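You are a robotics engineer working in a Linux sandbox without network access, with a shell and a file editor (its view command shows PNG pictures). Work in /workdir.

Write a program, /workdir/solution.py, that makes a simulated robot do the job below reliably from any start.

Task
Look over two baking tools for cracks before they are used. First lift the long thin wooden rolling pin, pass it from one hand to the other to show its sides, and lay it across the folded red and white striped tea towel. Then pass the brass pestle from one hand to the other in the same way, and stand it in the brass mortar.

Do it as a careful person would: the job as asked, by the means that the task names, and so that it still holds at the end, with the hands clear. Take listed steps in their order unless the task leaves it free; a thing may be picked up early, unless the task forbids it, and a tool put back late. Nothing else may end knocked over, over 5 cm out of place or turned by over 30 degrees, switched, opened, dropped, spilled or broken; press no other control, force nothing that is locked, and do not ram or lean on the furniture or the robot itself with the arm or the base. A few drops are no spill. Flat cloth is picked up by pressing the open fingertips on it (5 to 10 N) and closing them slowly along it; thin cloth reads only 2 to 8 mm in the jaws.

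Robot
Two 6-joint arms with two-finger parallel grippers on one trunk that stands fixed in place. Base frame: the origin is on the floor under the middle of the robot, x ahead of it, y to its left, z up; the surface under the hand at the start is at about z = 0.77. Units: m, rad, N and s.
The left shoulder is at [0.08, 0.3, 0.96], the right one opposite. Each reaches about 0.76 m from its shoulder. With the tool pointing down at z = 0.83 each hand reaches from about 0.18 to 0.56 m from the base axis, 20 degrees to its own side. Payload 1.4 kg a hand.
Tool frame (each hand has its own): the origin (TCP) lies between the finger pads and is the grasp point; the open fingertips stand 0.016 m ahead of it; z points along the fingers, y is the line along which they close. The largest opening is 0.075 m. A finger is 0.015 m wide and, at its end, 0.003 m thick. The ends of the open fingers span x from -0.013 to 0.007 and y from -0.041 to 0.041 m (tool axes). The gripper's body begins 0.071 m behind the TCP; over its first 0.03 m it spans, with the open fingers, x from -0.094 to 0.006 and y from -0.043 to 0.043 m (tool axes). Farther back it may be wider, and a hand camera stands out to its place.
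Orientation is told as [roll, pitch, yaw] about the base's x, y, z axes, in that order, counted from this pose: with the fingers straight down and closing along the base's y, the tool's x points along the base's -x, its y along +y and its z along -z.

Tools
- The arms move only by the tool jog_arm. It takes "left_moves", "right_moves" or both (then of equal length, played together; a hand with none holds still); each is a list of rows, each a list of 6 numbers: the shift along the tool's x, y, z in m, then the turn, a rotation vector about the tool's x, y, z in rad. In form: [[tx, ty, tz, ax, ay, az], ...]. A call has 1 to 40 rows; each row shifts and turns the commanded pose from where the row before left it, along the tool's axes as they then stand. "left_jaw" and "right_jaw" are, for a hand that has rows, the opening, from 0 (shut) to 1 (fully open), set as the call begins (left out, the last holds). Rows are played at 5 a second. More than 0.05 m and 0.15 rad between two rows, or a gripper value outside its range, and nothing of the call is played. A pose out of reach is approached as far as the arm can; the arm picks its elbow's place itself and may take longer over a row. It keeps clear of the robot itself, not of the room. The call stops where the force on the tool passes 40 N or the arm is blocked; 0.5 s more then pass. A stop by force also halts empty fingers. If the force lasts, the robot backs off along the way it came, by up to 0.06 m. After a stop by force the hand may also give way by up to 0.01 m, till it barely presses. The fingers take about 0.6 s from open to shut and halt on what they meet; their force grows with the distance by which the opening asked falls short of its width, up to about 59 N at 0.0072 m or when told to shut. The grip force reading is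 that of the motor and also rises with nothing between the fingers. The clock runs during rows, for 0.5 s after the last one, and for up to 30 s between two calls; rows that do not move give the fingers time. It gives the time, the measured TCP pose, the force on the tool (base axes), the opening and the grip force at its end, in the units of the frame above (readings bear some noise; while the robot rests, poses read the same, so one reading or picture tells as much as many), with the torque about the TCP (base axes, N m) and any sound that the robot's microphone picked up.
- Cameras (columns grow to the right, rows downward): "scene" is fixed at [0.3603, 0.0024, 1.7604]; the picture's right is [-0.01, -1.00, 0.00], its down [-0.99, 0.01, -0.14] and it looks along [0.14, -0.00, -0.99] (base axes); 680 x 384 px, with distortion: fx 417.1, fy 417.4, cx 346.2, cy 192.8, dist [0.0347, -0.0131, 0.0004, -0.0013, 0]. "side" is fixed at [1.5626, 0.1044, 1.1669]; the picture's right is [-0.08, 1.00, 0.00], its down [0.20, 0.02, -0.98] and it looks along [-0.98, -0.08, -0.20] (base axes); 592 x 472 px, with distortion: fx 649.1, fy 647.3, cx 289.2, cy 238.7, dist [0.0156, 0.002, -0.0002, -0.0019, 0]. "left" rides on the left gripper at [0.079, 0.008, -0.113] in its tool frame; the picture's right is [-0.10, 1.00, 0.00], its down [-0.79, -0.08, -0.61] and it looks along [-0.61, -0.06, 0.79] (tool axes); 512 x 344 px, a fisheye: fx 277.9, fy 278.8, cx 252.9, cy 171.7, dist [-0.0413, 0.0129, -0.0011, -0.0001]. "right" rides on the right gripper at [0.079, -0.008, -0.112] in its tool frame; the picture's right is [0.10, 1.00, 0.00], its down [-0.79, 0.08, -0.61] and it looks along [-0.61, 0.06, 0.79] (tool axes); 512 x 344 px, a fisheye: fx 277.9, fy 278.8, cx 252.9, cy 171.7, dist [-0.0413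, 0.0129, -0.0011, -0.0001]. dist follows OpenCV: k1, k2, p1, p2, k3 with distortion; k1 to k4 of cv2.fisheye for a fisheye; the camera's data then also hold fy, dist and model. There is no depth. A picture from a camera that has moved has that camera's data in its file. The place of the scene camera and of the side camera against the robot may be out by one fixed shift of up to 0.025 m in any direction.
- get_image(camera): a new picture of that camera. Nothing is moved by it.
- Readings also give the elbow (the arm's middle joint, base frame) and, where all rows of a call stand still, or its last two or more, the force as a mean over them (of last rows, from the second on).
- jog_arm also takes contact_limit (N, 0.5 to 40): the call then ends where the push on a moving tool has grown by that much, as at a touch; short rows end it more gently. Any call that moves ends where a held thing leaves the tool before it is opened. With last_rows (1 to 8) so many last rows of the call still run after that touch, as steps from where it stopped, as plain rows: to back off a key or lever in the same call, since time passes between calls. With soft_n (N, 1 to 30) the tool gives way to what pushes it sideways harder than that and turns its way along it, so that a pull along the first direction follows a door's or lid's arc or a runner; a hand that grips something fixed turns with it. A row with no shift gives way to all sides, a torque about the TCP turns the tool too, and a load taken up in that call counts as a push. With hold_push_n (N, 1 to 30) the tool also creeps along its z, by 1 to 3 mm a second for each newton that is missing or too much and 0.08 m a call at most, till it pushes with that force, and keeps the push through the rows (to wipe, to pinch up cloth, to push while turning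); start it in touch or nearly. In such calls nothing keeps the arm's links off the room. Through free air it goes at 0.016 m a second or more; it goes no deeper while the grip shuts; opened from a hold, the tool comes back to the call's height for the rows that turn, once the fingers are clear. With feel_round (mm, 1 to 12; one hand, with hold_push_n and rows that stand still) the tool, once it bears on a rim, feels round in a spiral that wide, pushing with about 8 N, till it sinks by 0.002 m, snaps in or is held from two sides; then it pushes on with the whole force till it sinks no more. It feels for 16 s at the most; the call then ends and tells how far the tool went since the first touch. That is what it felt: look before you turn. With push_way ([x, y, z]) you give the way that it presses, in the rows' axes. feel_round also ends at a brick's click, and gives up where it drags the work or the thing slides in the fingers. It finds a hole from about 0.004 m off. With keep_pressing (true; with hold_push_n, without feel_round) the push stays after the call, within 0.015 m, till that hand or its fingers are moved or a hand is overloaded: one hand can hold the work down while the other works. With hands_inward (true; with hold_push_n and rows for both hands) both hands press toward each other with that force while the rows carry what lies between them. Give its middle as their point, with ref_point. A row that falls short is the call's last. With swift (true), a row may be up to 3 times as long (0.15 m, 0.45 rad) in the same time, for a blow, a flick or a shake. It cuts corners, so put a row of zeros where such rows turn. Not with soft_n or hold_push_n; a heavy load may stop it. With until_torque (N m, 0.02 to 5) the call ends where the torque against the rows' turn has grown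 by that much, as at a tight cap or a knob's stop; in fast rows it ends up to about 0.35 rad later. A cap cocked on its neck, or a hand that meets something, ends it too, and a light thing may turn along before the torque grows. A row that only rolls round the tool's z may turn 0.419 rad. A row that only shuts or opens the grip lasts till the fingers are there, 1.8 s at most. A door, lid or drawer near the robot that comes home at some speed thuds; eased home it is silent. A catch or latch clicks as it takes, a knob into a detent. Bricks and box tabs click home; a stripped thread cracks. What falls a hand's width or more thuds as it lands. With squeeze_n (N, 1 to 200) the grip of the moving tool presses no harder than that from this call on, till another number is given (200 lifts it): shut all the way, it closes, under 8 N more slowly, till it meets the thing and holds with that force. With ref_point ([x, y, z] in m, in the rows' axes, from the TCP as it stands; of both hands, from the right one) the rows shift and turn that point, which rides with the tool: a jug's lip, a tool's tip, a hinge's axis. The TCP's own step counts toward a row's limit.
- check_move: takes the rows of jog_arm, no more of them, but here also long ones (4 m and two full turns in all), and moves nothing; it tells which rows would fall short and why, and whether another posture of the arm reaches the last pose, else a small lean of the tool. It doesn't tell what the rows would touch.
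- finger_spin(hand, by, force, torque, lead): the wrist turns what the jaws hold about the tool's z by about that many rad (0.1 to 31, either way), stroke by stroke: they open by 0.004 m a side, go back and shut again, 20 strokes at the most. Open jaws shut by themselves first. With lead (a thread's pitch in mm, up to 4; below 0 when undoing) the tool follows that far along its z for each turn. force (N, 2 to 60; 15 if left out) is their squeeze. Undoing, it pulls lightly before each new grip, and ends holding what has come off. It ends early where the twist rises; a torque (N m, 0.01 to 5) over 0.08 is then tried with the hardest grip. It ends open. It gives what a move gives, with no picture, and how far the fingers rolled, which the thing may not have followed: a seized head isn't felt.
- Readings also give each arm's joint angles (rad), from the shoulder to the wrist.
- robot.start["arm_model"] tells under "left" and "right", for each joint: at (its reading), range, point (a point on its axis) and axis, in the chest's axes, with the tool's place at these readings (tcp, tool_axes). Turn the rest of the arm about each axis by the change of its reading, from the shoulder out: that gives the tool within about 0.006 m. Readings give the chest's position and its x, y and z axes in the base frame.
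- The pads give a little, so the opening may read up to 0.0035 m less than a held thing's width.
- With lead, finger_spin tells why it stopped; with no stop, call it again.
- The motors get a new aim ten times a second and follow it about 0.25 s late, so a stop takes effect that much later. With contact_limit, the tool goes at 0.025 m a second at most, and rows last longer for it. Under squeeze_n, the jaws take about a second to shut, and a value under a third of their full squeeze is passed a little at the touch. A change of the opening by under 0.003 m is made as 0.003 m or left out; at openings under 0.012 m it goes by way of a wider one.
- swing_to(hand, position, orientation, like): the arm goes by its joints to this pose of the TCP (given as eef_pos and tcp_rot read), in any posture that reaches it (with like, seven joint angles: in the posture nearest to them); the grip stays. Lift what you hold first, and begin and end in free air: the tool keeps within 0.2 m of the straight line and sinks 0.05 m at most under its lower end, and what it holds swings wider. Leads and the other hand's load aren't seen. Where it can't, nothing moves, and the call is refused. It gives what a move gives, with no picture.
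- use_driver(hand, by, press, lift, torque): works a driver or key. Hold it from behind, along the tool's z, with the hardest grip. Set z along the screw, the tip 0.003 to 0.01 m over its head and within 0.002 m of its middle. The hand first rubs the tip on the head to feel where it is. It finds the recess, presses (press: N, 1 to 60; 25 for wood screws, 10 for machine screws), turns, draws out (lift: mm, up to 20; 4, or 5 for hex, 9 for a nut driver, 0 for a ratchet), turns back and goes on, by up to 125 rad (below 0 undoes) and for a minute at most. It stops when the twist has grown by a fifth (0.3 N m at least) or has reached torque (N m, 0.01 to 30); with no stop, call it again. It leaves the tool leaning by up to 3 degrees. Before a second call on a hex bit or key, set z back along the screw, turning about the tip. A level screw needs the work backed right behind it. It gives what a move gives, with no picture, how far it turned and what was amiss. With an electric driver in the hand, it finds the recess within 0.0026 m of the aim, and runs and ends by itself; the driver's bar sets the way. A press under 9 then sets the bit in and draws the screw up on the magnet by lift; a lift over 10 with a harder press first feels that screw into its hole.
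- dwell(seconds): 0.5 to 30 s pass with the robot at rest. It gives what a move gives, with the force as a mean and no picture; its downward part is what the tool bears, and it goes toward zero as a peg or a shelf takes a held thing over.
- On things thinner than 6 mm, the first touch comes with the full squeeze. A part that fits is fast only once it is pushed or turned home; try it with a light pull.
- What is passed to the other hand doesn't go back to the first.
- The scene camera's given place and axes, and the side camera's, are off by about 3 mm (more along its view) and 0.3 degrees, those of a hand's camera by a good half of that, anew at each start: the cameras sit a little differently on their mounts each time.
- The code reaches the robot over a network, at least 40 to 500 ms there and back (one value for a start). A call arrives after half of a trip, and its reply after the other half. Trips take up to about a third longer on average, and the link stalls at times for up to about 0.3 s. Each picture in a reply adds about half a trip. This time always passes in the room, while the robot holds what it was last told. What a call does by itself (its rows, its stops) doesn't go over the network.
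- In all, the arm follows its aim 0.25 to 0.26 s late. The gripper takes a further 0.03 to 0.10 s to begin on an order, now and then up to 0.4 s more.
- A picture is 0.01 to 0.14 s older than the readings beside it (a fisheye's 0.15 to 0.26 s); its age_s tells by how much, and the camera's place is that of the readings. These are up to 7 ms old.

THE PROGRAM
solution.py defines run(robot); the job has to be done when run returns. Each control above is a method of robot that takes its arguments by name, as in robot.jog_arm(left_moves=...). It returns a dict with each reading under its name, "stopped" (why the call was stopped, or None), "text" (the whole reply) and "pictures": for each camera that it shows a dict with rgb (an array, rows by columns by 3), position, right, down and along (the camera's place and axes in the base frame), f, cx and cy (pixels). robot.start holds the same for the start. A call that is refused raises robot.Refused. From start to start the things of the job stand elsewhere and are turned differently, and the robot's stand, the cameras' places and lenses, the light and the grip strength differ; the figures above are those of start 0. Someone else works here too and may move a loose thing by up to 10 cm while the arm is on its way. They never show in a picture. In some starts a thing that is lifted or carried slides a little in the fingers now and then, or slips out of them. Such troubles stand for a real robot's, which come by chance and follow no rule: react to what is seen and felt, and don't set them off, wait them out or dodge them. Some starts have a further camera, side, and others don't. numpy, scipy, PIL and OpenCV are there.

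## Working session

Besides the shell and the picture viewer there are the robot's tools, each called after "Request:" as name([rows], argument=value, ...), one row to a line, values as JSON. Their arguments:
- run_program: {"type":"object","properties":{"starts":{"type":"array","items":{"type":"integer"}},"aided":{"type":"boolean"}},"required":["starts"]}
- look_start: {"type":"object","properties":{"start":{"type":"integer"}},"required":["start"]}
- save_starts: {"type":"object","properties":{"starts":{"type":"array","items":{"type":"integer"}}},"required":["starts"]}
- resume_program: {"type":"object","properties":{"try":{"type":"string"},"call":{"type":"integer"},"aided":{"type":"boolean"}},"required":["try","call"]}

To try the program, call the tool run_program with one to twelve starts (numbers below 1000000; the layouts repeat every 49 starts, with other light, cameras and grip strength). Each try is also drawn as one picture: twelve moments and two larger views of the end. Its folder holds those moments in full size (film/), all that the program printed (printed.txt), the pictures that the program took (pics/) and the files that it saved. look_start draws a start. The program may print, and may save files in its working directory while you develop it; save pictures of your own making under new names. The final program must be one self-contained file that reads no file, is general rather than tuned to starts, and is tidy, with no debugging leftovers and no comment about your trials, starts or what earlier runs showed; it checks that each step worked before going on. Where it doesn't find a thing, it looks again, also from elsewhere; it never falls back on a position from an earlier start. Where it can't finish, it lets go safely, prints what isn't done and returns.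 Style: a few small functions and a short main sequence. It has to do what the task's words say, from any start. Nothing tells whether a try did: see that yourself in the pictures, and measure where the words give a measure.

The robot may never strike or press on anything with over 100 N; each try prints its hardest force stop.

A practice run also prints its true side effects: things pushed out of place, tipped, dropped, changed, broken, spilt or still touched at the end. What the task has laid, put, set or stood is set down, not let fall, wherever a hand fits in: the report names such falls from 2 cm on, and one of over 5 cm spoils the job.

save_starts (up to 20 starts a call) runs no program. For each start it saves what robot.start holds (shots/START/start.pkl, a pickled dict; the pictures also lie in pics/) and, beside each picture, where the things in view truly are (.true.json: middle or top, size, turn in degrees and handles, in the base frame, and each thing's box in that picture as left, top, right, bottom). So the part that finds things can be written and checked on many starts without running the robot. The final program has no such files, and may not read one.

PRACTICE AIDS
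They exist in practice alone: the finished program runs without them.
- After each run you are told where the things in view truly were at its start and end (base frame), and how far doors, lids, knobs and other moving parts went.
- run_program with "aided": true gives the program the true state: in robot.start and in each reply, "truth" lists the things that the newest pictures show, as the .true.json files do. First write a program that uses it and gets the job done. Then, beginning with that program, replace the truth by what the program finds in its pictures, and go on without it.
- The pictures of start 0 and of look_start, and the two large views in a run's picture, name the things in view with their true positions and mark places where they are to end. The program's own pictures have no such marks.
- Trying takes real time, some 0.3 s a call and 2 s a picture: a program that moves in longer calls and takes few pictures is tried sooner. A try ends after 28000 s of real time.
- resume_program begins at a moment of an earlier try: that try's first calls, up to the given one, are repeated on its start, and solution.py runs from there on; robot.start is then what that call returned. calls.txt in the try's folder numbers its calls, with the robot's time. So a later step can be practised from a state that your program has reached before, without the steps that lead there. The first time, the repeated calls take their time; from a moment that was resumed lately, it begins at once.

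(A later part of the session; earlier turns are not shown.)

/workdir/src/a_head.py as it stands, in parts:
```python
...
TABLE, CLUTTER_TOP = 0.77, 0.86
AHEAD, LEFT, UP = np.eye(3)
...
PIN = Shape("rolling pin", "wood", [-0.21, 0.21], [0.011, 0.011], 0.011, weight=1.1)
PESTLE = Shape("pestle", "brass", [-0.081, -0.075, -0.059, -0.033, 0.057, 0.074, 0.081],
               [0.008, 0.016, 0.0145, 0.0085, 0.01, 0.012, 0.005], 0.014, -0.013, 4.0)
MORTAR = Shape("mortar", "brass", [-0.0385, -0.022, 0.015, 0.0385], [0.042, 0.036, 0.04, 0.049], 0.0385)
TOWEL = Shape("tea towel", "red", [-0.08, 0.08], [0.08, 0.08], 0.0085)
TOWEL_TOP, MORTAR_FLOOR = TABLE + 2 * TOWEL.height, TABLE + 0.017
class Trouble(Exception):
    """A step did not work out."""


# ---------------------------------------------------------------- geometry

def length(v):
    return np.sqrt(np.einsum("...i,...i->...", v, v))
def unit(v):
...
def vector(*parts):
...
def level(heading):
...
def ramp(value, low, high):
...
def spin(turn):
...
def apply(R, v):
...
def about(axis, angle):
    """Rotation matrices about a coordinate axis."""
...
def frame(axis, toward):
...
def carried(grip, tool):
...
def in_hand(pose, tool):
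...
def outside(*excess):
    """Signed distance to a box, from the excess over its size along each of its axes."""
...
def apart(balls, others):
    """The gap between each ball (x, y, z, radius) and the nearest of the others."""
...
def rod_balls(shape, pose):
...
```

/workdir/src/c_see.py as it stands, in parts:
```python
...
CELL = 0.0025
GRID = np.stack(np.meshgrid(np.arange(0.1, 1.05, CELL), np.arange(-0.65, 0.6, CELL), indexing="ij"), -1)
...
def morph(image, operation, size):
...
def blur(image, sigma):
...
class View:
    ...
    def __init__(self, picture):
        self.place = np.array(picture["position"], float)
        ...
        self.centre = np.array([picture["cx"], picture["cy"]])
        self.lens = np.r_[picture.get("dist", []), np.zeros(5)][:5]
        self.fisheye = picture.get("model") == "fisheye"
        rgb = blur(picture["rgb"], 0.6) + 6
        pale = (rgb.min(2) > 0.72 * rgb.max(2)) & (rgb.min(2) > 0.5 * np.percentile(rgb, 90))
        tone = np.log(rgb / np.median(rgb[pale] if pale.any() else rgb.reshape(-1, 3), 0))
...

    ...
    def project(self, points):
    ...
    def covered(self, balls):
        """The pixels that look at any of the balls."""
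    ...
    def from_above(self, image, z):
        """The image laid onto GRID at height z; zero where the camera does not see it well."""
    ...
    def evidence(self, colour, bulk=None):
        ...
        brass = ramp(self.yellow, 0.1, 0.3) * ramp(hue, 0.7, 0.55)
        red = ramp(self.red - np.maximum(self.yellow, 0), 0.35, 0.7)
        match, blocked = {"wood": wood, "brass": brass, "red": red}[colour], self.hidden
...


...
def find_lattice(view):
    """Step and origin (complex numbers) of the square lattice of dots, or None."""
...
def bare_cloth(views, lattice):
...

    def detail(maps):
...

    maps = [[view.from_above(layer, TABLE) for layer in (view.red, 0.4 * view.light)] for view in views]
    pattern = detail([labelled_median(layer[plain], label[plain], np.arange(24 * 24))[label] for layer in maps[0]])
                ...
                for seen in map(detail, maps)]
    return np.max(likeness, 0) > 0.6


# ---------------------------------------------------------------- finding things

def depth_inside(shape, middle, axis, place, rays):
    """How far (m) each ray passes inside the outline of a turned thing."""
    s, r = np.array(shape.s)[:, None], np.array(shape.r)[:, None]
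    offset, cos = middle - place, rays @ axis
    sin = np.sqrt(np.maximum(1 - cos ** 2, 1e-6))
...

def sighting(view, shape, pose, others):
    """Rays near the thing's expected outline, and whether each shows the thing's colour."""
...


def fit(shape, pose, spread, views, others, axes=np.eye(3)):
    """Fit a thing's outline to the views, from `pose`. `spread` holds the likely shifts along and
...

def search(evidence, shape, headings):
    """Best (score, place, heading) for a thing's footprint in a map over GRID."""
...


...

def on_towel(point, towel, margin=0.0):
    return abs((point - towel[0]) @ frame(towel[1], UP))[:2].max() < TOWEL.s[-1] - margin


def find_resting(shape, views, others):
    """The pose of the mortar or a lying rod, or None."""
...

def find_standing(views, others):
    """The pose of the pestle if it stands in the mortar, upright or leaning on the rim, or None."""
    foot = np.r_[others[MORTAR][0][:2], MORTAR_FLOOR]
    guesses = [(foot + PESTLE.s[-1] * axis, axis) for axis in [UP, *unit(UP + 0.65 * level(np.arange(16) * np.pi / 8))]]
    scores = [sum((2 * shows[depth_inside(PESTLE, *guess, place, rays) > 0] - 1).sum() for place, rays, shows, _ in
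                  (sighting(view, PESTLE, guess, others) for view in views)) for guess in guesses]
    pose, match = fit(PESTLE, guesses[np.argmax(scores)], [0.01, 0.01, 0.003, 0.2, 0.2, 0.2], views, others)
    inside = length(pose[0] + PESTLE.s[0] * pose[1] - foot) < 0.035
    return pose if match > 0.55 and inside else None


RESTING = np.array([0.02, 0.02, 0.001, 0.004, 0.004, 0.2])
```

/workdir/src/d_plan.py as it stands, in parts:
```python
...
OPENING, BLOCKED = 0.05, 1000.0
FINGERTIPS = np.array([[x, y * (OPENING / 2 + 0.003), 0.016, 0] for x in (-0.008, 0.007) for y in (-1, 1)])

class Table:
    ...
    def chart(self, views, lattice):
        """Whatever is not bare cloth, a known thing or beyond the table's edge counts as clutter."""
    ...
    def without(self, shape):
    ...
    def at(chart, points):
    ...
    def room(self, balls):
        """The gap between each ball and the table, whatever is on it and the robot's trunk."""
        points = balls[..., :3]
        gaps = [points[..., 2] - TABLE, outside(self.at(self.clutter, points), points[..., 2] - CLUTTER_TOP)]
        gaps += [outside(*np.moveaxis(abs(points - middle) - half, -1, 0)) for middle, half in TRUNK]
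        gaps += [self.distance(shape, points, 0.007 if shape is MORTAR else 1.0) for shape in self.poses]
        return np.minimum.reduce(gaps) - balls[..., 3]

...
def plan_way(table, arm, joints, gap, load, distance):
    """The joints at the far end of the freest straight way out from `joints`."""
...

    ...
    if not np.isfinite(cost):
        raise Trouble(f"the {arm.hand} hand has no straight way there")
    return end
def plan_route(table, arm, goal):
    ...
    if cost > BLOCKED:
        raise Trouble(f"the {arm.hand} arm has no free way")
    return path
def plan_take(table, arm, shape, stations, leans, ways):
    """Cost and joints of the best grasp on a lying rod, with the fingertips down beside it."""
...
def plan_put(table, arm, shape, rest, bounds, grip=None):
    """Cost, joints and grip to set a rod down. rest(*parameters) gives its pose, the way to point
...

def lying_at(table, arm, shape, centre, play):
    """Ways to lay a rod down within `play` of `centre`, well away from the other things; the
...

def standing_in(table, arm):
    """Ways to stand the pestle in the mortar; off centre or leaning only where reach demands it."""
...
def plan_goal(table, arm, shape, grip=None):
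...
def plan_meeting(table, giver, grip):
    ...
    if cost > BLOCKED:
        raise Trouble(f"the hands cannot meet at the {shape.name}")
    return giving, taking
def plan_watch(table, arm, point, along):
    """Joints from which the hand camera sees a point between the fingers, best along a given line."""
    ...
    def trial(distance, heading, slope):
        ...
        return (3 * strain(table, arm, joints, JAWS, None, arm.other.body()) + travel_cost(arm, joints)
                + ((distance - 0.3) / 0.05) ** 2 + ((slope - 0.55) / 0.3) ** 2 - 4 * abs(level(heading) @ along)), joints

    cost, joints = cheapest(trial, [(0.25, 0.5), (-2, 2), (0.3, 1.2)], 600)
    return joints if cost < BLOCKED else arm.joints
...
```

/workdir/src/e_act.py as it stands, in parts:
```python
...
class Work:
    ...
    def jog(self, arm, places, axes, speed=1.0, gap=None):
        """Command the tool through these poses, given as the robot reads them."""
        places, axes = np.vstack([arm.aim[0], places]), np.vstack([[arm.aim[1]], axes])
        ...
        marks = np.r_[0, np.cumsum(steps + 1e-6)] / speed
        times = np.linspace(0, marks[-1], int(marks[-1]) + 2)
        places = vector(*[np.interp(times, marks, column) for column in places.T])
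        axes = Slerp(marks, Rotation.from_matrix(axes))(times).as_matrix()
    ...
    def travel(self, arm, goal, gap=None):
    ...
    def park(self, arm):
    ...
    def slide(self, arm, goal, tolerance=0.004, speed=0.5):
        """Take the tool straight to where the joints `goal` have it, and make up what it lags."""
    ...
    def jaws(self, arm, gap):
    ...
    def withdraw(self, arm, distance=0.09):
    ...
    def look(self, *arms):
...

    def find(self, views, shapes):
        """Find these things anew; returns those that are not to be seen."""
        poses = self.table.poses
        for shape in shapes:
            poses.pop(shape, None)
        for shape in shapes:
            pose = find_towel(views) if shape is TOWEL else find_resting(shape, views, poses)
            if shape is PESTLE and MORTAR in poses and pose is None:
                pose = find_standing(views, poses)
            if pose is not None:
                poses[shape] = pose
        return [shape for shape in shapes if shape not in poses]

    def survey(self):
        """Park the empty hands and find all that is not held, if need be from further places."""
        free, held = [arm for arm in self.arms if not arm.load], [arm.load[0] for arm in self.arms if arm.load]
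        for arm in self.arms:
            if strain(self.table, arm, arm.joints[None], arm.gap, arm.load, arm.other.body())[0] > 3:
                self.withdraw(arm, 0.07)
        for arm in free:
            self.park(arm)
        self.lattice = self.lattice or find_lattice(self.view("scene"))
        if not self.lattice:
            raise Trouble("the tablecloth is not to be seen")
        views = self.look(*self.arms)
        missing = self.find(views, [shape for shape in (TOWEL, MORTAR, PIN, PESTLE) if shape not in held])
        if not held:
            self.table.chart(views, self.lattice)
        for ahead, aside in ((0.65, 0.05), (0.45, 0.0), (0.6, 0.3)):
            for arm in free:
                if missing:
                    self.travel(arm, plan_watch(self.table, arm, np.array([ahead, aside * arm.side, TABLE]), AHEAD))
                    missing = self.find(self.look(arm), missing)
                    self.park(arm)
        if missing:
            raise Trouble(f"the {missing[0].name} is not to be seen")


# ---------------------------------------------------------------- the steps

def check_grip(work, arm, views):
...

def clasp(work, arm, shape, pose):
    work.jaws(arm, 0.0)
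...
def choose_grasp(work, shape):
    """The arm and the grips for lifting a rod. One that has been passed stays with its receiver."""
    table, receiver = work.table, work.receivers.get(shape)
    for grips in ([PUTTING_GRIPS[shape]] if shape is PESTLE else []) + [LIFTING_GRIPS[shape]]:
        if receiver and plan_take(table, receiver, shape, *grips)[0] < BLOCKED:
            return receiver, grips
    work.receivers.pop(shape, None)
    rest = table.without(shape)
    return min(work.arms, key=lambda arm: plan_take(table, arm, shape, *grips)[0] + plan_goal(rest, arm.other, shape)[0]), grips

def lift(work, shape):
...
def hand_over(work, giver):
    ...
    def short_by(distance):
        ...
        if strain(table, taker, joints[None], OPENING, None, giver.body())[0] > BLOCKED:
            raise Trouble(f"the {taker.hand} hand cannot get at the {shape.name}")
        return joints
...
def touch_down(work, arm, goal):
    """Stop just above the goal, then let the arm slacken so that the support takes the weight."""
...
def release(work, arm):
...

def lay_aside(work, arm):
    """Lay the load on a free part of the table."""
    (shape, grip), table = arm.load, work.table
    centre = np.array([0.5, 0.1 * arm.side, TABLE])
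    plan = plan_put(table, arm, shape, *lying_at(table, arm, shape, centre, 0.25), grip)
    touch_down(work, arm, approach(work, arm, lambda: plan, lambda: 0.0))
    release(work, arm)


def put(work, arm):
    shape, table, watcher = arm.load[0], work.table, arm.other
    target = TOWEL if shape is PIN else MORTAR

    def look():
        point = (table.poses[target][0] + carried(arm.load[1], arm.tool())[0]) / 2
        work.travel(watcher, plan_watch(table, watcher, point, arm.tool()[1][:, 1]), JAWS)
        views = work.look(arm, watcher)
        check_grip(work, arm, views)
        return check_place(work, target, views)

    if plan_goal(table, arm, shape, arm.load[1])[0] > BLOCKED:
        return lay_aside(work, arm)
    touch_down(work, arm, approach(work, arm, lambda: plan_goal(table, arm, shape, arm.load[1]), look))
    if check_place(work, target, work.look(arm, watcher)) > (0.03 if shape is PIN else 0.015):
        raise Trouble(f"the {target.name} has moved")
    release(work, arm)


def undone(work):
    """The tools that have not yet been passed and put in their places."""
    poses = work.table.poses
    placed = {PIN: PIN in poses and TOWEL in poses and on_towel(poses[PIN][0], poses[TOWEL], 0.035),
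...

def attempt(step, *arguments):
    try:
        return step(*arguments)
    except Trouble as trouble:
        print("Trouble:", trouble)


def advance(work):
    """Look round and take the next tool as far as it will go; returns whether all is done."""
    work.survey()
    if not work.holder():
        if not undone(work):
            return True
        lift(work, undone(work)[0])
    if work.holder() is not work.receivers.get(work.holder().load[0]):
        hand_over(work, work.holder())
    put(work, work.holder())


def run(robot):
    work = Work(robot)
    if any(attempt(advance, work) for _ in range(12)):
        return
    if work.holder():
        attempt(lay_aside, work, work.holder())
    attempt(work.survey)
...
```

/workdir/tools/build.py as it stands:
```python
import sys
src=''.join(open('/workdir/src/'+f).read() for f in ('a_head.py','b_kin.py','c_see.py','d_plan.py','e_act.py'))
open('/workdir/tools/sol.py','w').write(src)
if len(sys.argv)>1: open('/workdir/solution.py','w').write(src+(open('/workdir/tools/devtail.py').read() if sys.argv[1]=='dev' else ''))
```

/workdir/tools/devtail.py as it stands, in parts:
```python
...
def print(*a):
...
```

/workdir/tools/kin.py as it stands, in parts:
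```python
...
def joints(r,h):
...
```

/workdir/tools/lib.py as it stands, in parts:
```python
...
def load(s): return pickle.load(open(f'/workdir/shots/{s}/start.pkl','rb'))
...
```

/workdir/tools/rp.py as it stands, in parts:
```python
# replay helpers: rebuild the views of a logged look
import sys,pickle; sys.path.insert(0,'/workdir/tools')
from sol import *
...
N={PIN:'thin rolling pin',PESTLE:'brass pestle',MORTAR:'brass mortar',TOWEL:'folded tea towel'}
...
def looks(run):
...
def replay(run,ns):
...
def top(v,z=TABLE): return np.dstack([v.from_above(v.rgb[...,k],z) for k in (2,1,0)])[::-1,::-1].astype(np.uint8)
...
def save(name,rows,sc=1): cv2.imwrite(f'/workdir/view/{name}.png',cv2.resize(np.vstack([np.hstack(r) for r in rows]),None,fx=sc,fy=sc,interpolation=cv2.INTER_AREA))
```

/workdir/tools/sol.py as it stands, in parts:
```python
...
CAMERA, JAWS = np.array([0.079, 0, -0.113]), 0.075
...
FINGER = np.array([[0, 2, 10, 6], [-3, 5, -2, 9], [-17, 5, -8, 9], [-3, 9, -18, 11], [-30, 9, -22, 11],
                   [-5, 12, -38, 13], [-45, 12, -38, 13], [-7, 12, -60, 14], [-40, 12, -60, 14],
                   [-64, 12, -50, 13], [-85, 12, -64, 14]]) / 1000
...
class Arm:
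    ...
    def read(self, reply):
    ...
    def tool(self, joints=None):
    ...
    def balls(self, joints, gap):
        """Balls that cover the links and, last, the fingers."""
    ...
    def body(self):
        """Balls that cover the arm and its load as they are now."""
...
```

```bash
cd /workdir && cp -r src src_010 && python - <<'E'
import re
def sub(f,a,b):
    s=open(f).read(); assert s.count(a)==1,(f,a,s.count(a)); open(f,'w').write(s.replace(a,b))
A,C,D,E='src/a_head.py','src/c_see.py','src/d_plan.py','src/e_act.py'
sub(A,'''    """A step did not work out."""
''','''    """A step did not work out."""


class NoWay(Trouble):
    """A step cannot be planned as things are."""
''')
# ---- seeing
sub(C,'''        self.fisheye = picture.get("model") == "fisheye"
        rgb = blur(picture["rgb"], 0.6) + 6
''','''        self.fisheye, self.anchored = picture.get("model") == "fisheye", True
        rgb = blur(picture["rgb"], 0.6) + 6
        self.glare = rgb.min(2) > 250
''')
sub(C,'ramp(self.red - np.maximum(self.yellow, 0), 0.35, 0.7)','ramp(self.red - np.maximum(self.yellow, 0), 0.3, 0.6)')
s=open(C).read()
a=s.index('def search('); b=s.index('def on_towel(')
s=s[:a]+'''def likeliest(shape, poses, views):
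    """The one of many poses whose axis runs over most of the thing's colour."""
    points = rod_balls(shape, poses)[..., :3]
    scores = sum(cv2.remap(view.evidence(shape.colour), view.project(points).astype(np.float32), None, cv2.INTER_LINEAR)
                 for view in views).sum(1)
    return poses[0][np.argmax(scores)], poses[1][np.argmax(scores)]


def search(evidence, shape, headings, bonus=0.0):
    """Best (score, place, heading) for a thing's footprint in a map over GRID."""
    offsets = np.arange(-int(1.5 * shape.s[-1] / CELL) - 4, int(1.5 * shape.s[-1] / CELL) + 5) * CELL
    best = (-np.inf,)
    for heading in headings:
        cells = (offsets[:, None] + 1j * offsets) * np.exp(-1j * heading)
        stencil = abs(cells) < 0.045 if shape is MORTAR else abs(cells.imag) < np.interp(cells.real, shape.s, shape.r, 0, 0)
        score = cv2.filter2D(evidence, -1, stencil.astype(np.float32) / stencil.sum(), borderType=cv2.BORDER_CONSTANT) + bonus
        if score.max() > best[0]:
            best = score.max(), GRID[np.unravel_index(score.argmax(), score.shape)], heading
    return best


def find_towel(views, before):
    """The pose of the striped square, or None. Later views only fill in what the earlier ones
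    do not show, and the pose from before stands unless another fits clearly better."""
    total = np.zeros(GRID.shape[:2], np.float32)
    for view in views:
        evidence = view.from_above(view.evidence("red"), TOWEL_TOP)
        stripes = morph(evidence, cv2.MORPH_CLOSE, 0.022 / CELL)
        striped = morph((stripes > 0.5) & (evidence < 0), cv2.MORPH_DILATE, 0.05 / CELL)
        total += np.where(stripes > 0, stripes * striped, stripes * (0.3 if view.fisheye else 1)) * (1 - abs(total))
    distance = 0.0 if before is None else length(GRID - before[0][:2])
    score, place, heading = search(total, TOWEL, np.radians(np.arange(0, 90, 5)), -ramp(distance, 0.13, 0.5))
    if before is not None and total[on_towel(vector(GRID[..., 0], GRID[..., 1], TABLE), before)].mean() > max(score - 0.1, 0.15):
        return before
    return (np.r_[place, TABLE + TOWEL.height], level(heading)) if score > 0.4 else None


'''+s[b:]
s=s.replace('''    return abs((point - towel[0]) @ frame(towel[1], UP))[:2].max() < TOWEL.s[-1] - margin''',
'''    return abs((point - towel[0]) @ frame(towel[1], UP))[..., :2].max(-1) < TOWEL.s[-1] - margin''')
s=s.replace('''RESTING = np.array([0.02, 0.02, 0.001, 0.004, 0.004, 0.2])
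''','''def locate(shape, views, others, before):
    """The pose of a thing that is not held, or None; it is first sought where it was before."""
    if shape is TOWEL:
        return find_towel(views, before)
    if before is not None:
        pose, match = fit(shape, before, RESTING, views, others)
        if match > 0.75 and length(pose[0] - before[0]) < 0.015:
            return pose
    pose = find_resting(shape, views, others)
    return find_standing(views, others) if pose is None and shape is PESTLE and MORTAR in others else pose
''')
s=s.replace('''# ---------------------------------------------------------------- finding things

''','''# ---------------------------------------------------------------- finding things

RESTING = np.array([0.02, 0.02, 0.001, 0.004, 0.004, 0.2])


''')
s=s.replace('''    return np.max(likeness, 0) > 0.6''','''    return (np.max(likeness, 0) > 0.6) | (views[0].from_above(morph(views[0].glare, cv2.MORPH_DILATE, 3), TABLE) > 0.5)''')
open(C,'w').write(s)
# ---- planning
sub(D,'''        """The gap between each ball and the table, whatever is on it and the robot's trunk."""
        points = balls[..., :3]
        gaps = [points[..., 2] - TABLE, outside(self.at(self.clutter, points), points[..., 2] - CLUTTER_TOP)]
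''','''        """The gap between each ball and the table, whatever is on it and the robot's trunk.
        Clutter is only roughly known, so it never quite bars the way."""
        points = balls[..., :3]
        clutter = outside(self.at(self.clutter, points), points[..., 2] - CLUTTER_TOP)
        gaps = [points[..., 2] - TABLE, np.maximum(clutter, balls[..., 3] - 0.004)]
''')
sub(D,'''        raise Trouble(f"the {arm.hand} hand has no straight way there")''','''        raise NoWay(f"the {arm.hand} hand has no straight way there")''')
sub(D,'''        raise Trouble(f"the {arm.hand} arm has no free way")''','''        raise NoWay(f"the {arm.hand} arm has no free way")''')
sub(D,'''        raise Trouble(f"the hands cannot meet''','''        raise NoWay(f"the hands cannot meet''')
sub(D,'''y * (OPENING / 2 + 0.003), 0.016, 0]''','''y * (OPENING / 2 + 0.003), 0.017, 0]''')
s=open(D).read()
a=s.index('def lying_at('); b=s.index('def standing_in(')
s=s[:a]+'''def lying_at(table, arm, shape, centre, play, steepest=0.0):
    """Ways to lay a rod down within `play` of `centre`, well away from the other things; the
    pestle with its head to the arm, as it has to lie to be taken for standing up. If it cannot
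    be held level, one end may be set down first."""
    def rest(x, y, heading, tilt, steep):
        rise = steepest * (ramp(steep, 0.5, 1) - ramp(-steep, 0.5, 1))
        axis = np.sqrt(1 - rise ** 2)[:, None] * level(heading) + rise[:, None] * UP
        middle = centre + vector(x, y, shape.height + abs(rise) * shape.s[-1])
        cost = (6 * (x * x + y * y) / play ** 2 + (tilt / 0.15) ** 2 + 200 * abs(rise)
                + 50 * ramp(table.at(table.edge, middle), 0.07, 0.0))
        if shape is PESTLE:
            cost = cost - 5 * (axis * unit(middle - arm.root)).sum(1)
        for other in {MORTAR, PESTLE} & set(table.poses) - {shape}:
            gap = table.distance(other, rod_balls(shape, (middle, axis))[..., :3]).min(1)
            cost = cost + 8 * ramp(gap, 0.14, 0.0) ** 2
        return (middle, axis), tilt[:, None] * np.cross(UP, axis) - UP, cost

    return rest, [(-play, play), (-play, play), (-4, 4), (-0.5, 0.5), (-1, 1)]


'''+s[b:]
s=s.replace('((distance - 0.3) / 0.05) ** 2','((distance - 0.38) / 0.05) ** 2').replace('[(0.25, 0.5), (-2, 2), (0.3, 1.2)]','[(0.3, 0.6), (-2, 2), (0.3, 1.2)]')
open(D,'w').write(s)
# ---- acting
sub(E,'''        times = np.linspace(0, marks[-1], int(marks[-1]) + 2)
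''','''        count = np.arange(int(marks[-1]) + 4)
        pace = np.minimum(np.minimum((count + 1) / 2, (count[::-1] + 1) / 5), 1)
        times = np.minimum(np.r_[0, np.cumsum(pace)] / pace.sum(), 1) * marks[-1]
''')
sub(E,'''"""Command the tool through these poses, given as the robot reads them."""''','''"""Command the tool through these poses, given as the robot reads them, easing in and out."""''')
sub(E,'''                if fix:
''','''                view.anchored = bool(fix)
                if fix:
''')
s=open(E).read()
a=s.index('    def find(self'); b=s.index('def clasp(')
s=s[:a]+'''    def find(self, views, shapes):
        """Find these things anew; returns those that are not to be seen."""
        poses, views = self.table.poses, [view for view in views if view.anchored]
        for shape in shapes:
            pose = locate(shape, views, poses, poses.pop(shape, None))
            if pose is not None:
                poses[shape] = pose
        return [shape for shape in shapes if shape not in poses]

    def make_room(self):
        """Draw each hand back from whatever it is close to, and park the empty ones."""
        for arm in sorted(self.arms, key=lambda arm: arm.load is not None):
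            if not arm.load and arm.gap < OPENING - 0.005:
                self.jaws(arm, OPENING)
            hand = arm.body()[-2 * len(FINGER) - 11 * bool(arm.load):]
            if min(self.table.room(hand).min(), apart(hand, arm.other.body()).min()) < 0.02:
                self.withdraw(arm, 0.07)
            if not arm.load:
                self.park(arm)

    def survey(self):
        """Find all that is not held, if need be from further places, and chart the table."""
        self.make_room()
        self.lattice = self.lattice or find_lattice(self.view("scene"))
        if not self.lattice:
            raise Trouble("the tablecloth is not to be seen")
        views, holder = self.look(*self.arms), self.holder()
        missing = self.find(views, [shape for shape in (TOWEL, MORTAR, PIN, PESTLE) if not holder or shape is not holder.load[0]])
        for ahead, aside in ((0.65, 0.05), (0.45, 0.0), (0.6, 0.3)):
            for arm in self.arms:
                if missing and arm is not holder:
                    self.travel(arm, plan_watch(self.table, arm, np.array([ahead, aside * arm.side, TABLE]), AHEAD))
                    missing = self.find(self.look(arm), missing)
                    self.park(arm)
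        if missing:
            raise Trouble(f"the {missing[0].name} is not to be seen")
        if not holder:
            self.table.chart([view for view in views if view.anchored], self.lattice)


# ---------------------------------------------------------------- the steps

def check_grip(work, arm, views):
    """See how the rod really lies in the fingers, in which it may have slid or swung;
    returns how far it is from where it was thought to be."""
    (shape, (middle, axis)), tool = arm.load, arm.tool()
    expected = carried((middle, axis), tool)
    lean, slid = (part.ravel() for part in np.meshgrid(np.arange(-1.5, 1.5, 0.015), np.arange(-0.04, 0.041, 0.01)))
    guesses = carried((apply(about(1, lean), middle + slid[:, None] * axis), apply(about(1, lean), axis)), tool)
    (pose, match), (other, better) = (fit(shape, guess, HELD, views, work.table.poses, tool[1])
                                      for guess in (expected, likeliest(shape, guesses, views)))
    if better > match + 0.05:
        pose, match = other, better
    if match < 0.6:
        return 0.0
    arm.load = shape, in_hand(pose, tool)
    return length(pose[0] - expected[0])


def check_place(work, shape, views):
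    """Find a resting thing again; returns how far it is from where it was."""
    before = work.table.poses[shape]
    if work.find(views, [shape]):
        raise Trouble(f"the {shape.name} is no longer to be seen")
    return length(work.table.poses[shape][0] - before[0])


def approach(work, arm, plan, look):
    """Wait short of the planned joints and look, until the plan holds; returns its joints."""
    moved = np.inf
    for _ in range(5):
        cost, goal = plan()[:2]
        if cost > BLOCKED:
            raise NoWay(f"the place is out of the {arm.hand} hand's reach")
        short = plan_way(work.table, arm, goal, arm.gap if arm.load else OPENING, arm.load, 0.09)
        if moved < 0.015 and abs(short - arm.joints).max() < 0.35:
            work.slide(arm, short, 0.008)
            return goal
        work.travel(arm, short, None if arm.load else OPENING)
        moved = look()
    raise Trouble("the things keep moving")


'''+s[b:]
open(E,'w').write(s)
sub(C,'RESTING = np.array([0.02, 0.02, 0.001, 0.004, 0.004, 0.2])\n','RESTING = np.array([0.02, 0.02, 0.001, 0.004, 0.004, 0.2])\nHELD = np.array([0.015, 0.002, 0.015, 0.02, 0.15, 0.02])\n')
E
grep -n "def clasp" src/e_act.py
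```

```text
192:def clasp(work, arm, shape, pose):
```

```bash
cd /workdir && python - <<'E'
def sub(f,a,b):
    s=open(f).read(); assert s.count(a)==1,(f,a,s.count(a)); open(f,'w').write(s.replace(a,b))
def between(f,a,b,new):
    s=open(f).read(); i=s.index(a); j=s.index(b,i) if b else len(s); open(f,'w').write(s[:i]+new+s[j:])
A,C,D,E='src/a_head.py','src/c_see.py','src/d_plan.py','src/e_act.py'
between(C,'def sighting(','def search(','''def clues(view, shape, point, others):
    """The view's evidence for a thing near `point`, without the other things of its colour."""
    distance = np.clip(length(point - view.place), 0.1, 0.2 if view.fisheye else None)
    evidence = view.evidence(shape.colour, 0.048 * view.focal[0] / distance if shape is PIN else None)
    for other, pose in others.items():
        if other is not shape and other.colour == shape.colour:
            near = view.covered(np.r_[pose[0], other.s[-1] + 0.03][None])
            evidence[near] *= depth_inside(other, *pose, view.place, view.sight[near] @ view.axes.T) < -0.003
    return evidence


def sighting(view, evidence, shape, pose):
    """The camera's place, the rays near the thing's expected outline, whether each shows the
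    thing's colour, and the size of a pixel there."""
    near = view.covered(rod_balls(shape, pose) + [0, 0, 0, 0.03]) & (evidence != 0)
    if view.fisheye:
        near[::2] = near[:, ::2] = False
    return view.place, view.sight[near] @ view.axes.T, (evidence[near] + 1) / 2, length(pose[0] - view.place) / view.focal[0]


def fit(shape, pose, spread, views, others, axes=np.eye(3)):
    """Fit a thing's outline to the views, from `pose`. `spread` holds the likely shifts along and
    turns about `axes`. Returns the pose and the share of its visible outline that matches."""
    def moved(x):
        return pose[0] + axes @ (x * spread)[:3], spin(axes @ (x * spread)[3:]) @ pose[1]

    x, maps = np.zeros(6), [clues(view, shape, pose[0], others) for view in views]
    for soft in (0.006, 0.003, 0.0):
        seen = [sighting(view, evidence, shape, moved(x)) for view, evidence in zip(views, maps)]

        def misfit(y):
            trial = moved(y)
            return np.concatenate([0.5 + 0.5 * np.tanh(depth_inside(shape, *trial, place, rays) / max(soft, pixel)) - shows
                                   for place, rays, shows, pixel in seen] + [y])

        x = least_squares(misfit, x, max_nfev=10, ftol=1e-4, xtol=1e-3).x
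    shown = np.concatenate([shows[depth_inside(shape, *moved(x), place, rays) > 0] for place, rays, shows, _ in seen])
    return moved(x), shown.sum() / (len(shown) + 30)


def likeliest(shape, poses, doubts, views, others):
    """The one of many poses whose axis runs over most of the thing's colour, less its doubt."""
    points, point = rod_balls(shape, poses)[..., :3], poses[0][np.argmin(doubts)]
    scores = sum(cv2.remap(clues(view, shape, point, others), view.project(points).astype(np.float32), None, cv2.INTER_LINEAR)
                 for view in views)
    best = np.argmax(scores.mean(1) - doubts)
    return poses[0][best], poses[1][best]


''')
between(C,'def find_standing(','def locate(','''def find_standing(views, others):
    """The pose of the pestle if it stands in the mortar, upright or leaning on the rim, or None."""
    foot = np.r_[others[MORTAR][0][:2], MORTAR_FLOOR]
    lean, heading = (part.ravel() for part in np.meshgrid(np.arange(0, 1, 0.1), np.radians(np.arange(0, 360, 6))))
    axes = unit(UP + lean[:, None] * level(heading))
    guess = likeliest(PESTLE, (foot + PESTLE.s[-1] * axes, axes), 0.1 * lean, views, others)
    pose, match = fit(PESTLE, guess, STANDING, views, others)
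    return pose if match > 0.55 and length(pose[0] + PESTLE.s[0] * pose[1] - foot) < 0.035 else None


def find_held(shape, grip, tool, views, others):
    """The grip as it is seen, or None: the rod may have slid or swung between the pads."""
    lean, slid = (part.ravel() for part in np.meshgrid(np.arange(-100, 101) * 0.015, np.arange(-4, 5) * 0.01))
    grips = apply(about(1, lean), grip[0] + slid[:, None] * grip[1]), apply(about(1, lean), grip[1])
    guess = likeliest(shape, carried(grips, tool), 0.3 * abs(lean) ** 0.5 + 3 * abs(slid), views, others)
    pose, match = fit(shape, guess, HELD, views, others, tool[1])
    return in_hand(pose, tool) if match > 0.6 else None


''')
sub(C,'HELD = np.array(','STANDING = np.array([0.01, 0.01, 0.003, 0.2, 0.2, 0.2])\nHELD = np.array(')
between(E,'def check_grip(','def check_place(','''def check_grip(work, arm, views):
    """See how the rod really lies in the fingers; returns how far it is from where it was."""
    shape, before = arm.load
    arm.load = shape, find_held(shape, before, arm.tool(), views, work.table.poses) or before
    return length(arm.load[1][0] - before[0])


''')
sub(E,'''            hand = arm.body()[-2 * len(FINGER) - 11 * bool(arm.load):]
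            if min(self.table.room(hand).min(), apart(hand, arm.other.body()).min()) < 0.02:
''','''            if min(self.table.room(arm.body()).min(), apart(arm.body(), arm.other.body()).min()) < 0.02:
''')
sub(E,'''        if receiver and plan_take(table, receiver, shape, *grips)[0] < BLOCKED:
            return receiver, grips
    work.receivers.pop(shape, None)
    rest = table.without(shape)
''','''        if receiver and plan_take(table, receiver, shape, *grips)[0] + plan_goal(rest, receiver, shape)[0] < BLOCKED:
            return receiver, grips
    work.receivers.pop(shape, None)
''')
sub(E,'''    table, receiver = work.table, work.receivers.get(shape)
''','''    table, rest, receiver = work.table, work.table.without(shape), work.receivers.get(shape)
''')
sub(E,'''            raise Trouble(f"the {taker.hand} hand cannot get at''','''            raise NoWay(f"the {taker.hand} hand cannot get at''')
between(E,'def lay_aside(','def undone(','''def lay_aside(work, arm):
    """Lay the load on a free part of the table."""
    work.make_room()
    check_grip(work, arm, work.look(*work.arms))
    (shape, grip), table = arm.load, work.table
    centre = np.array([0.5, 0.1 * arm.side, TABLE])
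    plan = plan_put(table, arm, shape, *lying_at(table, arm, shape, centre, 0.25, 0.7), grip)
    touch_down(work, arm, approach(work, arm, lambda: plan, lambda: 0.0))
    release(work, arm)


def put(work, arm):
    shape, table, watcher = arm.load[0], work.table, arm.other
    target = TOWEL if shape is PIN else MORTAR

    def check():
        views = work.look(arm, watcher)
        return max(check_grip(work, arm, views), check_place(work, target, views))

    def watch():
        point = (table.poses[target][0] + carried(arm.load[1], arm.tool())[0]) / 2
        work.travel(watcher, plan_watch(table, watcher, point, arm.tool()[1][:, 1]), JAWS)
        return check()

    touch_down(work, arm, approach(work, arm, lambda: plan_goal(table, arm, shape, arm.load[1]), watch))
    if check() > (0.025 if shape is PIN else 0.015):
        raise Trouble(f"the {shape.name} or the {target.name} has shifted")
    release(work, arm)


''')
between(E,'def attempt(','def run(','''def attempt(step, *arguments):
    try:
        return step(*arguments)
    except (Trouble, ValueError) as trouble:
        print("Trouble:", trouble)


def advance(work):
    """Look round and take the next tool as far as it will go; returns whether all is done."""
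    work.survey()
    if not work.holder():
        if not undone(work):
            return True
        lift(work, undone(work)[0])
    try:
        if work.holder() is not work.receivers.get(work.holder().load[0]):
            hand_over(work, work.holder())
        put(work, work.holder())
    except NoWay as trouble:
        print("Trouble:", trouble)
        if work.holder():
            lay_aside(work, work.holder())


''')
E
python tools/build.py dev && export OMP_NUM_THREADS=1 && cat > tools/t_rep.py <<'E'
# replay all looks of runs: find everything / grip
import sys,time; sys.path.insert(0,'/workdir/tools')
from rp import *
for run in sys.argv[1].split(','):
    ref=None; tow=None
    for ns in looks(run)[:int(sys.argv[2])]:
        w,views,t=replay(run,ns); av=[v for v in views if v.anchored]; P=w.table.poses; t0=time.time()
        if ref is None:
            w.find(views,[MORTAR]); ref=(P[MORTAR][0]-t[N[MORTAR]]['centre'])*[1,1,0]
        o=f"{run} {ns} anch{len(av)}"
        for b in (None,tow):
            p=find_towel(av,b); o+=' tow'+('NONE' if p is None else str((p[0]-ref-t[N[TOWEL]]['centre'])[:2]*1000))
        tow=p if p is not None else tow
        for a in w.arms:
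            if a.load:
                g=find_held(*a.load,a.tool(),views,P)
                o+=f" held {a.load[0].name[:3]} "+('NONE' if g is None else f"moved{length(g[0]-a.load[1][0])*1000:.0f} err{(carried(g,a.tool())[0]-ref-t[N[a.load[0]]]['centre'])*1000}")
        print(o,f'{time.time()-t0:.1f}s',flush=True)
E
python tools/t_rep.py 010_start7,010_start34 5 & python tools/t_rep.py 010_start4,010_start21,010_start6,010_start1 9 > /tmp/o2; wait; cat /tmp/o2
```

```text
010_start7 [3, 4, 5] anch3 tow[-4.6  5.6] tow[-4.6  5.6] 1.2s
010_start7 [7, 8] anch2 tow[-4.6  5.6] tow[-4.6  5.6] 0.7s
010_start7 [16, 17, 18] anch3 tow[-14.6   3.1] tow[-4.6  5.6] held rol moved5 err[ 4.8  4.3 -0.3] 2.0s
010_start7 [27, 28, 29] anch3 tow[-7.1  8.1] tow[-4.6  5.6] held rol moved40 err[ 4.5  3.5 -2.5] 1.6s
010_start7 [31, 32, 33] anch3 tow[-9.6  3.1] tow[-4.6  5.6] held rol moved45 err[ 4.6  4.1 -3.6] 1.8s
010_start34 [3, 4, 5] anch2 tow[ 1.1 -1.4] tow[ 1.1 -1.4] 0.9s
010_start34 [7, 8] anch2 tow[ 3.6 -1.4] tow[ 1.1 -1.4] 0.7s
010_start34 [18, 19, 20] anch3 tow[1.1 1.1] tow[ 1.1 -1.4] held rol moved3 err[-0.8  0.5  1.3] 2.1s
010_start34 [28, 29, 30] anch2 tow[-1.4  1.1] tow[ 1.1 -1.4] held rol moved2 err[-1.1 -1.5  0.6] 1.5s
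010_start34 [32, 33, 34] anch3 tow[1.1 1.1] tow[ 1.1 -1.4] held rol moved8 err[ 0.1 -2.3  9.6] 1.5s
010_start4 [3, 4, 5] anch2 tow[-2.4  2.1] tow[-2.4  2.1] 0.9s
010_start4 [7, 8] anch2 tow[-4.9  4.6] tow[-2.4  2.1] 0.7s
010_start4 [11, 12] anch2 tow[-4.9  2.1] tow[-2.4  2.1] 0.7s
010_start4 [22, 23, 24] anch3 tow[-9.9  2.1] tow[-2.4  2.1] held rol moved5 err[ 2.4  1.2 -1.1] 2.3s
010_start4 [42, 43, 44] anch2 tow[-2.4  2.1] tow[-2.4  2.1] 0.9s
010_start4 [46, 47] anch2 tow[-4.9  4.6] tow[-2.4  2.1] 0.9s
010_start4 [50, 51] anch2 tow[-9.9  2.1] tow[-2.4  2.1] 1.0s
010_start4 [56, 57, 58] anch3 tow[-4.9  2.1] tow[-2.4  2.1] 1.0s
010_start4 [60, 61] anch2 tow[-4.9  2.1] tow[-2.4  2.1] 0.9s
010_start21 [3, 4, 5] anch3 tow[-5.9  2.3] tow[-5.9  2.3] 1.0s
010_start21 [7, 8] anch2 tow[-8.4  2.3] tow[-5.9  2.3] 0.8s
010_start21 [11, 12] anch2 tow[-10.9   2.3] tow[-5.9  2.3] 0.9s
010_start21 [22, 23, 24] anch3 tow[-20.9  -2.7] tow[-5.9  2.3] held rol moved6 err[ 1.6  0.2 -1.9] 2.6s
010_start21 [40, 41, 42] anch3 tow[-5.9  2.3] tow[-5.9  2.3] 1.0s
010_start21 [44, 45] anch2 tow[-8.4  2.3] tow[-5.9  2.3] 0.9s
010_start21 [48, 49] anch2 tow[-20.9  -2.7] tow[-5.9  2.3] 0.9s
010_start21 [67, 68, 69] anch3 tow[-13.4  -0.2] tow[-5.9  2.3] 1.0s
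010_start21 [71, 72] anch2 tow[-8.4  2.3] tow[-5.9  2.3] 0.9s
010_start6 [3, 4, 5] anch2 tow[5.2 8.4] tow[5.2 8.4] 0.9s
010_start6 [7, 8] anch2 tow[ 7.7 13.4] tow[5.2 8.4] 0.9s
010_start6 [18, 19, 20] anch3 tow[-2.3  0.9] tow[5.2 8.4] held rol moved9 err[ 2.8 -4.6 -1.4] 2.1s
010_start6 [29, 30, 31] anch3 tow[ 2.7 10.9] tow[5.2 8.4] held rol moved5 err[ 4.7 -2.2 -0.2] 1.8s
010_start6 [34, 35, 36] anch3 tow[ 2.7 10.9] tow[5.2 8.4] held rol moved1 err[ 6.8 -3.6 -0.7] 1.9s
010_start6 [40, 41, 42] anch3 towNONE tow[5.2 8.4] held rol moved1 err[ 7.1 -3.7 -0.2] 2.0s
010_start6 [45, 46, 47] anch2 tow[-4.8 -1.6] tow[5.2 8.4] held rol moved10 err[12.  -7.1 -8.9] 1.9s
010_start6 [50, 51, 52] anch3 tow[ 2.7 10.9] tow[5.2 8.4] held rol moved1 err[ 6.6 -3.2 -0.9] 2.0s
010_start6 [55, 56, 57] anch3 tow[ 2.7 10.9] tow[5.2 8.4] held rol moved1 err[ 6.3 -2.4 -0.2] 2.0s
010_start1 [3, 4, 5] anch3 tow[-1.9 -1.4] tow[-1.9 -1.4] 1.3s
010_start1 [7, 8] anch2 tow[ 0.6 -1.4] tow[-1.9 -1.4] 0.9s
010_start1 [18, 19, 20] anch3 tow[-4.4 -1.4] tow[-1.9 -1.4] held rol moved2 err[-0.5 -0.3  0.1] 2.1s
010_start1 [29, 30, 31] anch3 tow[-4.4  3.6] tow[-1.9 -1.4] held rol moved1 err[-2.9  0.2  0.2] 1.7s
010_start1 [36, 37, 38] anch3 tow[-5.4  3.6] tow[-2.9 -1.4] held rol moved2 err[-0.8 -0.6  0.4] 1.6s
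010_start1 [43, 44, 45] anch3 tow[-2.9 -1.4] tow[-2.9 -1.4] 0.8s
010_start1 [47, 48] anch2 tow[-0.4 -1.4] tow[-2.9 -1.4] 1.0s
010_start1 [51, 52] anch2 tow[-0.4 -1.4] tow[-2.9 -1.4] 0.8s
010_start1 [62, 63, 64] anch3 tow[-7.9 11.1] tow[-2.9 -1.4] held pes moved2 err[-1.3 -0.1  0.1] 2.3s
```

```bash
cd /workdir && export OMP_NUM_THREADS=1 && cat > tools/t_ch.py <<'E'
import sys,time; sys.path.insert(0,'/workdir/tools')
from rp import *
ims=[]
for run in sys.argv[1:]:
    w,views,t=replay(run,looks(run)[0]); av=[v for v in views if v.anchored]
    w.find(views,[TOWEL,MORTAR,PIN,PESTLE]); w.table.chart(av,w.lattice)
    im=top(views[0]); c=w.table.clutter[::-1,::-1]; im[c<-0.008]=im[c<-0.008]*[.5,.5,.5]+[0,0,100]; im[abs(w.table.edge[::-1,::-1])<0.002]=(255,0,0); ims.append(im)
while len(ims)%3: ims.append(ims[0]*0)
save('charts',[ims[i:i+3] for i in range(0,len(ims),3)],0.8)
E
python tools/t_ch.py 010_start34 010_start7 010_start4 010_start21 010_start6 010_start1 & python tools/t_see.py 0 12 | cut -c1-110; wait
```

```text
Traceback (most recent call last):
  File "/workdir/tools/t_see.py", line 22, in <module>
    (p,Rr),(p0,R0)=a.fixes[0][1:],a.as_read(a.joints)
    ^^^^^^
ValueError: too many values to unpack (expected 2)
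```

View /workdir/view/charts.png

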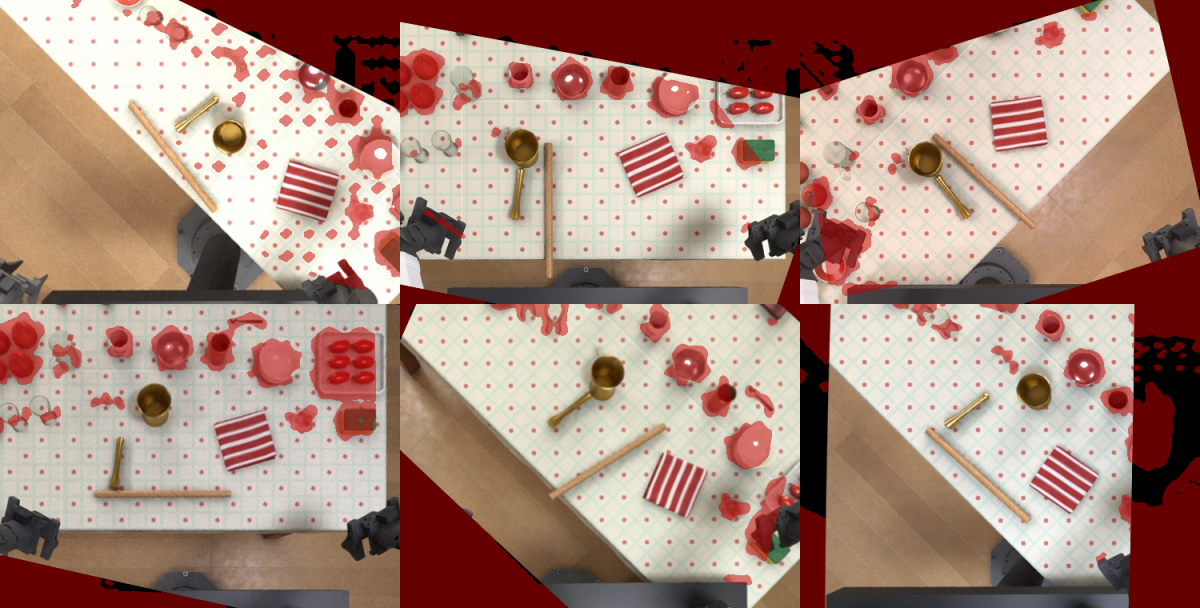

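```bash
cd /workdir && export OMP_NUM_THREADS=1 && cat > tools/ed.py <<'E'
def sub(f,a,b):
    s=open(f).read(); assert s.count(a)==1,(f,a,s.count(a)); open(f,'w').write(s.replace(a,b))
def between(f,a,b,new):
    s=open(f).read(); i=s.index(a); j=s.index(b,i) if b else len(s); open(f,'w').write(s[:i]+new+s[j:])
A,B,C,D,E=['/workdir/src/'+f for f in('a_head.py','b_kin.py','c_see.py','d_plan.py','e_act.py')]
E
PYTHONPATH=tools python - <<'E'
from ed import *
sub(C,'''        self.glare = rgb.min(2) > 250
''','')
between(C,'    maps = [[view.from_above(layer','# ---------------------------------------------------------------- finding','''    def common(one, other):
        return blur((one * other).sum(-1), 3) + 1e-4

    maps = [[view.from_above(layer, TABLE) for layer in (view.red, 0.4 * view.light)] for view in views]
    pattern = detail([labelled_median(layer[plain], label[plain], np.arange(24 * 24))[label] for layer in maps[0]])
    likeness = [common(seen, pattern) / np.sqrt(common(seen, seen) * common(pattern, pattern))
                * view.from_above(~view.hidden, TABLE) for view, seen in zip(views, map(detail, maps))]
    return np.max(likeness, 0) > 0.7


''')
E
sed -i 's/a.fixes\[0\]\[1:\]/a.fixes[0][1:3]/' tools/t_see.py; sed -i 's/<0.002\]/<0.003]/' tools/t_ch.py; python tools/build.py dev; python tools/t_ch.py 010_start34 010_start7 010_start4 010_start21 010_start6 010_start1 & python tools/t_see.py 0 12 | cut -c1-110; wait
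```

```text
 0 M[-16.7  -7.7]  rol[ 1.9 -0.6] -0.5 pes[-0. -1.] 0.1 tea[0.7 0.7] -3.0 l[ 2.5 -0.9  1.9][-2.4  3.5 -7.8] r[
 1 M[13.2  6.7]  rol[-0.6  0.4] 0.2 pes[-0.4  0.2] -0.3 NONE tea towel l[ 1.2  2.2 -1.7][ 2.1  1.6 -2.2] r[0.8
 2 M[-16.5  11.5]  rol[ 1.9 -0.2] 0.2 pes[-0.5 -0.3] -0.1 tea[-2.5 -0.5] 2.0 l[ 0.9 -3.3  0.4][1.2 0.7 8.3] r[
 3 M[-4.7  3.1]  rol[0.9 1.8] -0.0 pes[ 1.2 -1. ] -0.5 tea[-5.8 -3.6] 0.0 l[ 0.7  6.6 -1.1][ 0.5  0.8 -5. ] r[
 4 M[ -0.1 -14.4]  rol[-0.3 -1.3] 0.6 pes[ 1.1 -0. ] 0.2 tea[-2.4  1.9] -2.0 l[ 2.5  1.  -3.2][0.8 1.1 1.8] r[
 5 M[ -0.3 -11.9]  rol[1.  1.2] 0.1 pes[ 0.8 -0.9] -0.5 tea[-0.2 -4.1] 0.0 l[ 7.4  1.  -0.9][-1.4  2.5  0.8] r
 6 M[9.8 8.5]  rol[0.5 1.4] -0.0 pes[ 2.9 -4.8] 0.1 tea[ 0.7 -2. ] -1.0 l[ 3.2 -4.6  2.7][-0.3  3.9  2.1] r[ 8
 7 M[-13.4 -12.1]  rol[-2.7  0.4] 0.3 pes[ 3.7 -0.5] 0.1 tea[-9.6  3.1] -3.0 l[ 3.3 -2.8 -1.5][-0.8  0.1 -0.9]
 8 M[11.8 12.6]  rol[ 0.6 -1.2] 0.3 pes[ 2.2 -2.7] 0.1 tea[-10.3 -11.6] 2.0 l[ 2.1  0.7 -2.7][-1.1  0.9  1.5] 
 9 M[19.5  1.4]  rol[ 0.4 -0.8] -0.2 pes[ 1.6 -2.3] 0.4 tea[-1.   3.6] -1.0 l[1.8 4.6 3.6][-3.  -1.6 -2.3] r[ 
10 M[ 7.8 14.1]  rol[2.6 0.4] 0.1 pes[ 2.5 -2.1] -0.2 tea[-4.3  1.9] -1.0 l[9.3 4.2 0.4][-0.9  0.8 -3.4] r[1.2
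11 M[ -5.2 -23.1]  rol[2.3 0.2] -0.5 pes[ 2.5 -0.5] -0.1 NONE tea towel - r[ 2.   0.7 -1.1][-1.1 -2.2  2.5] 0.
```

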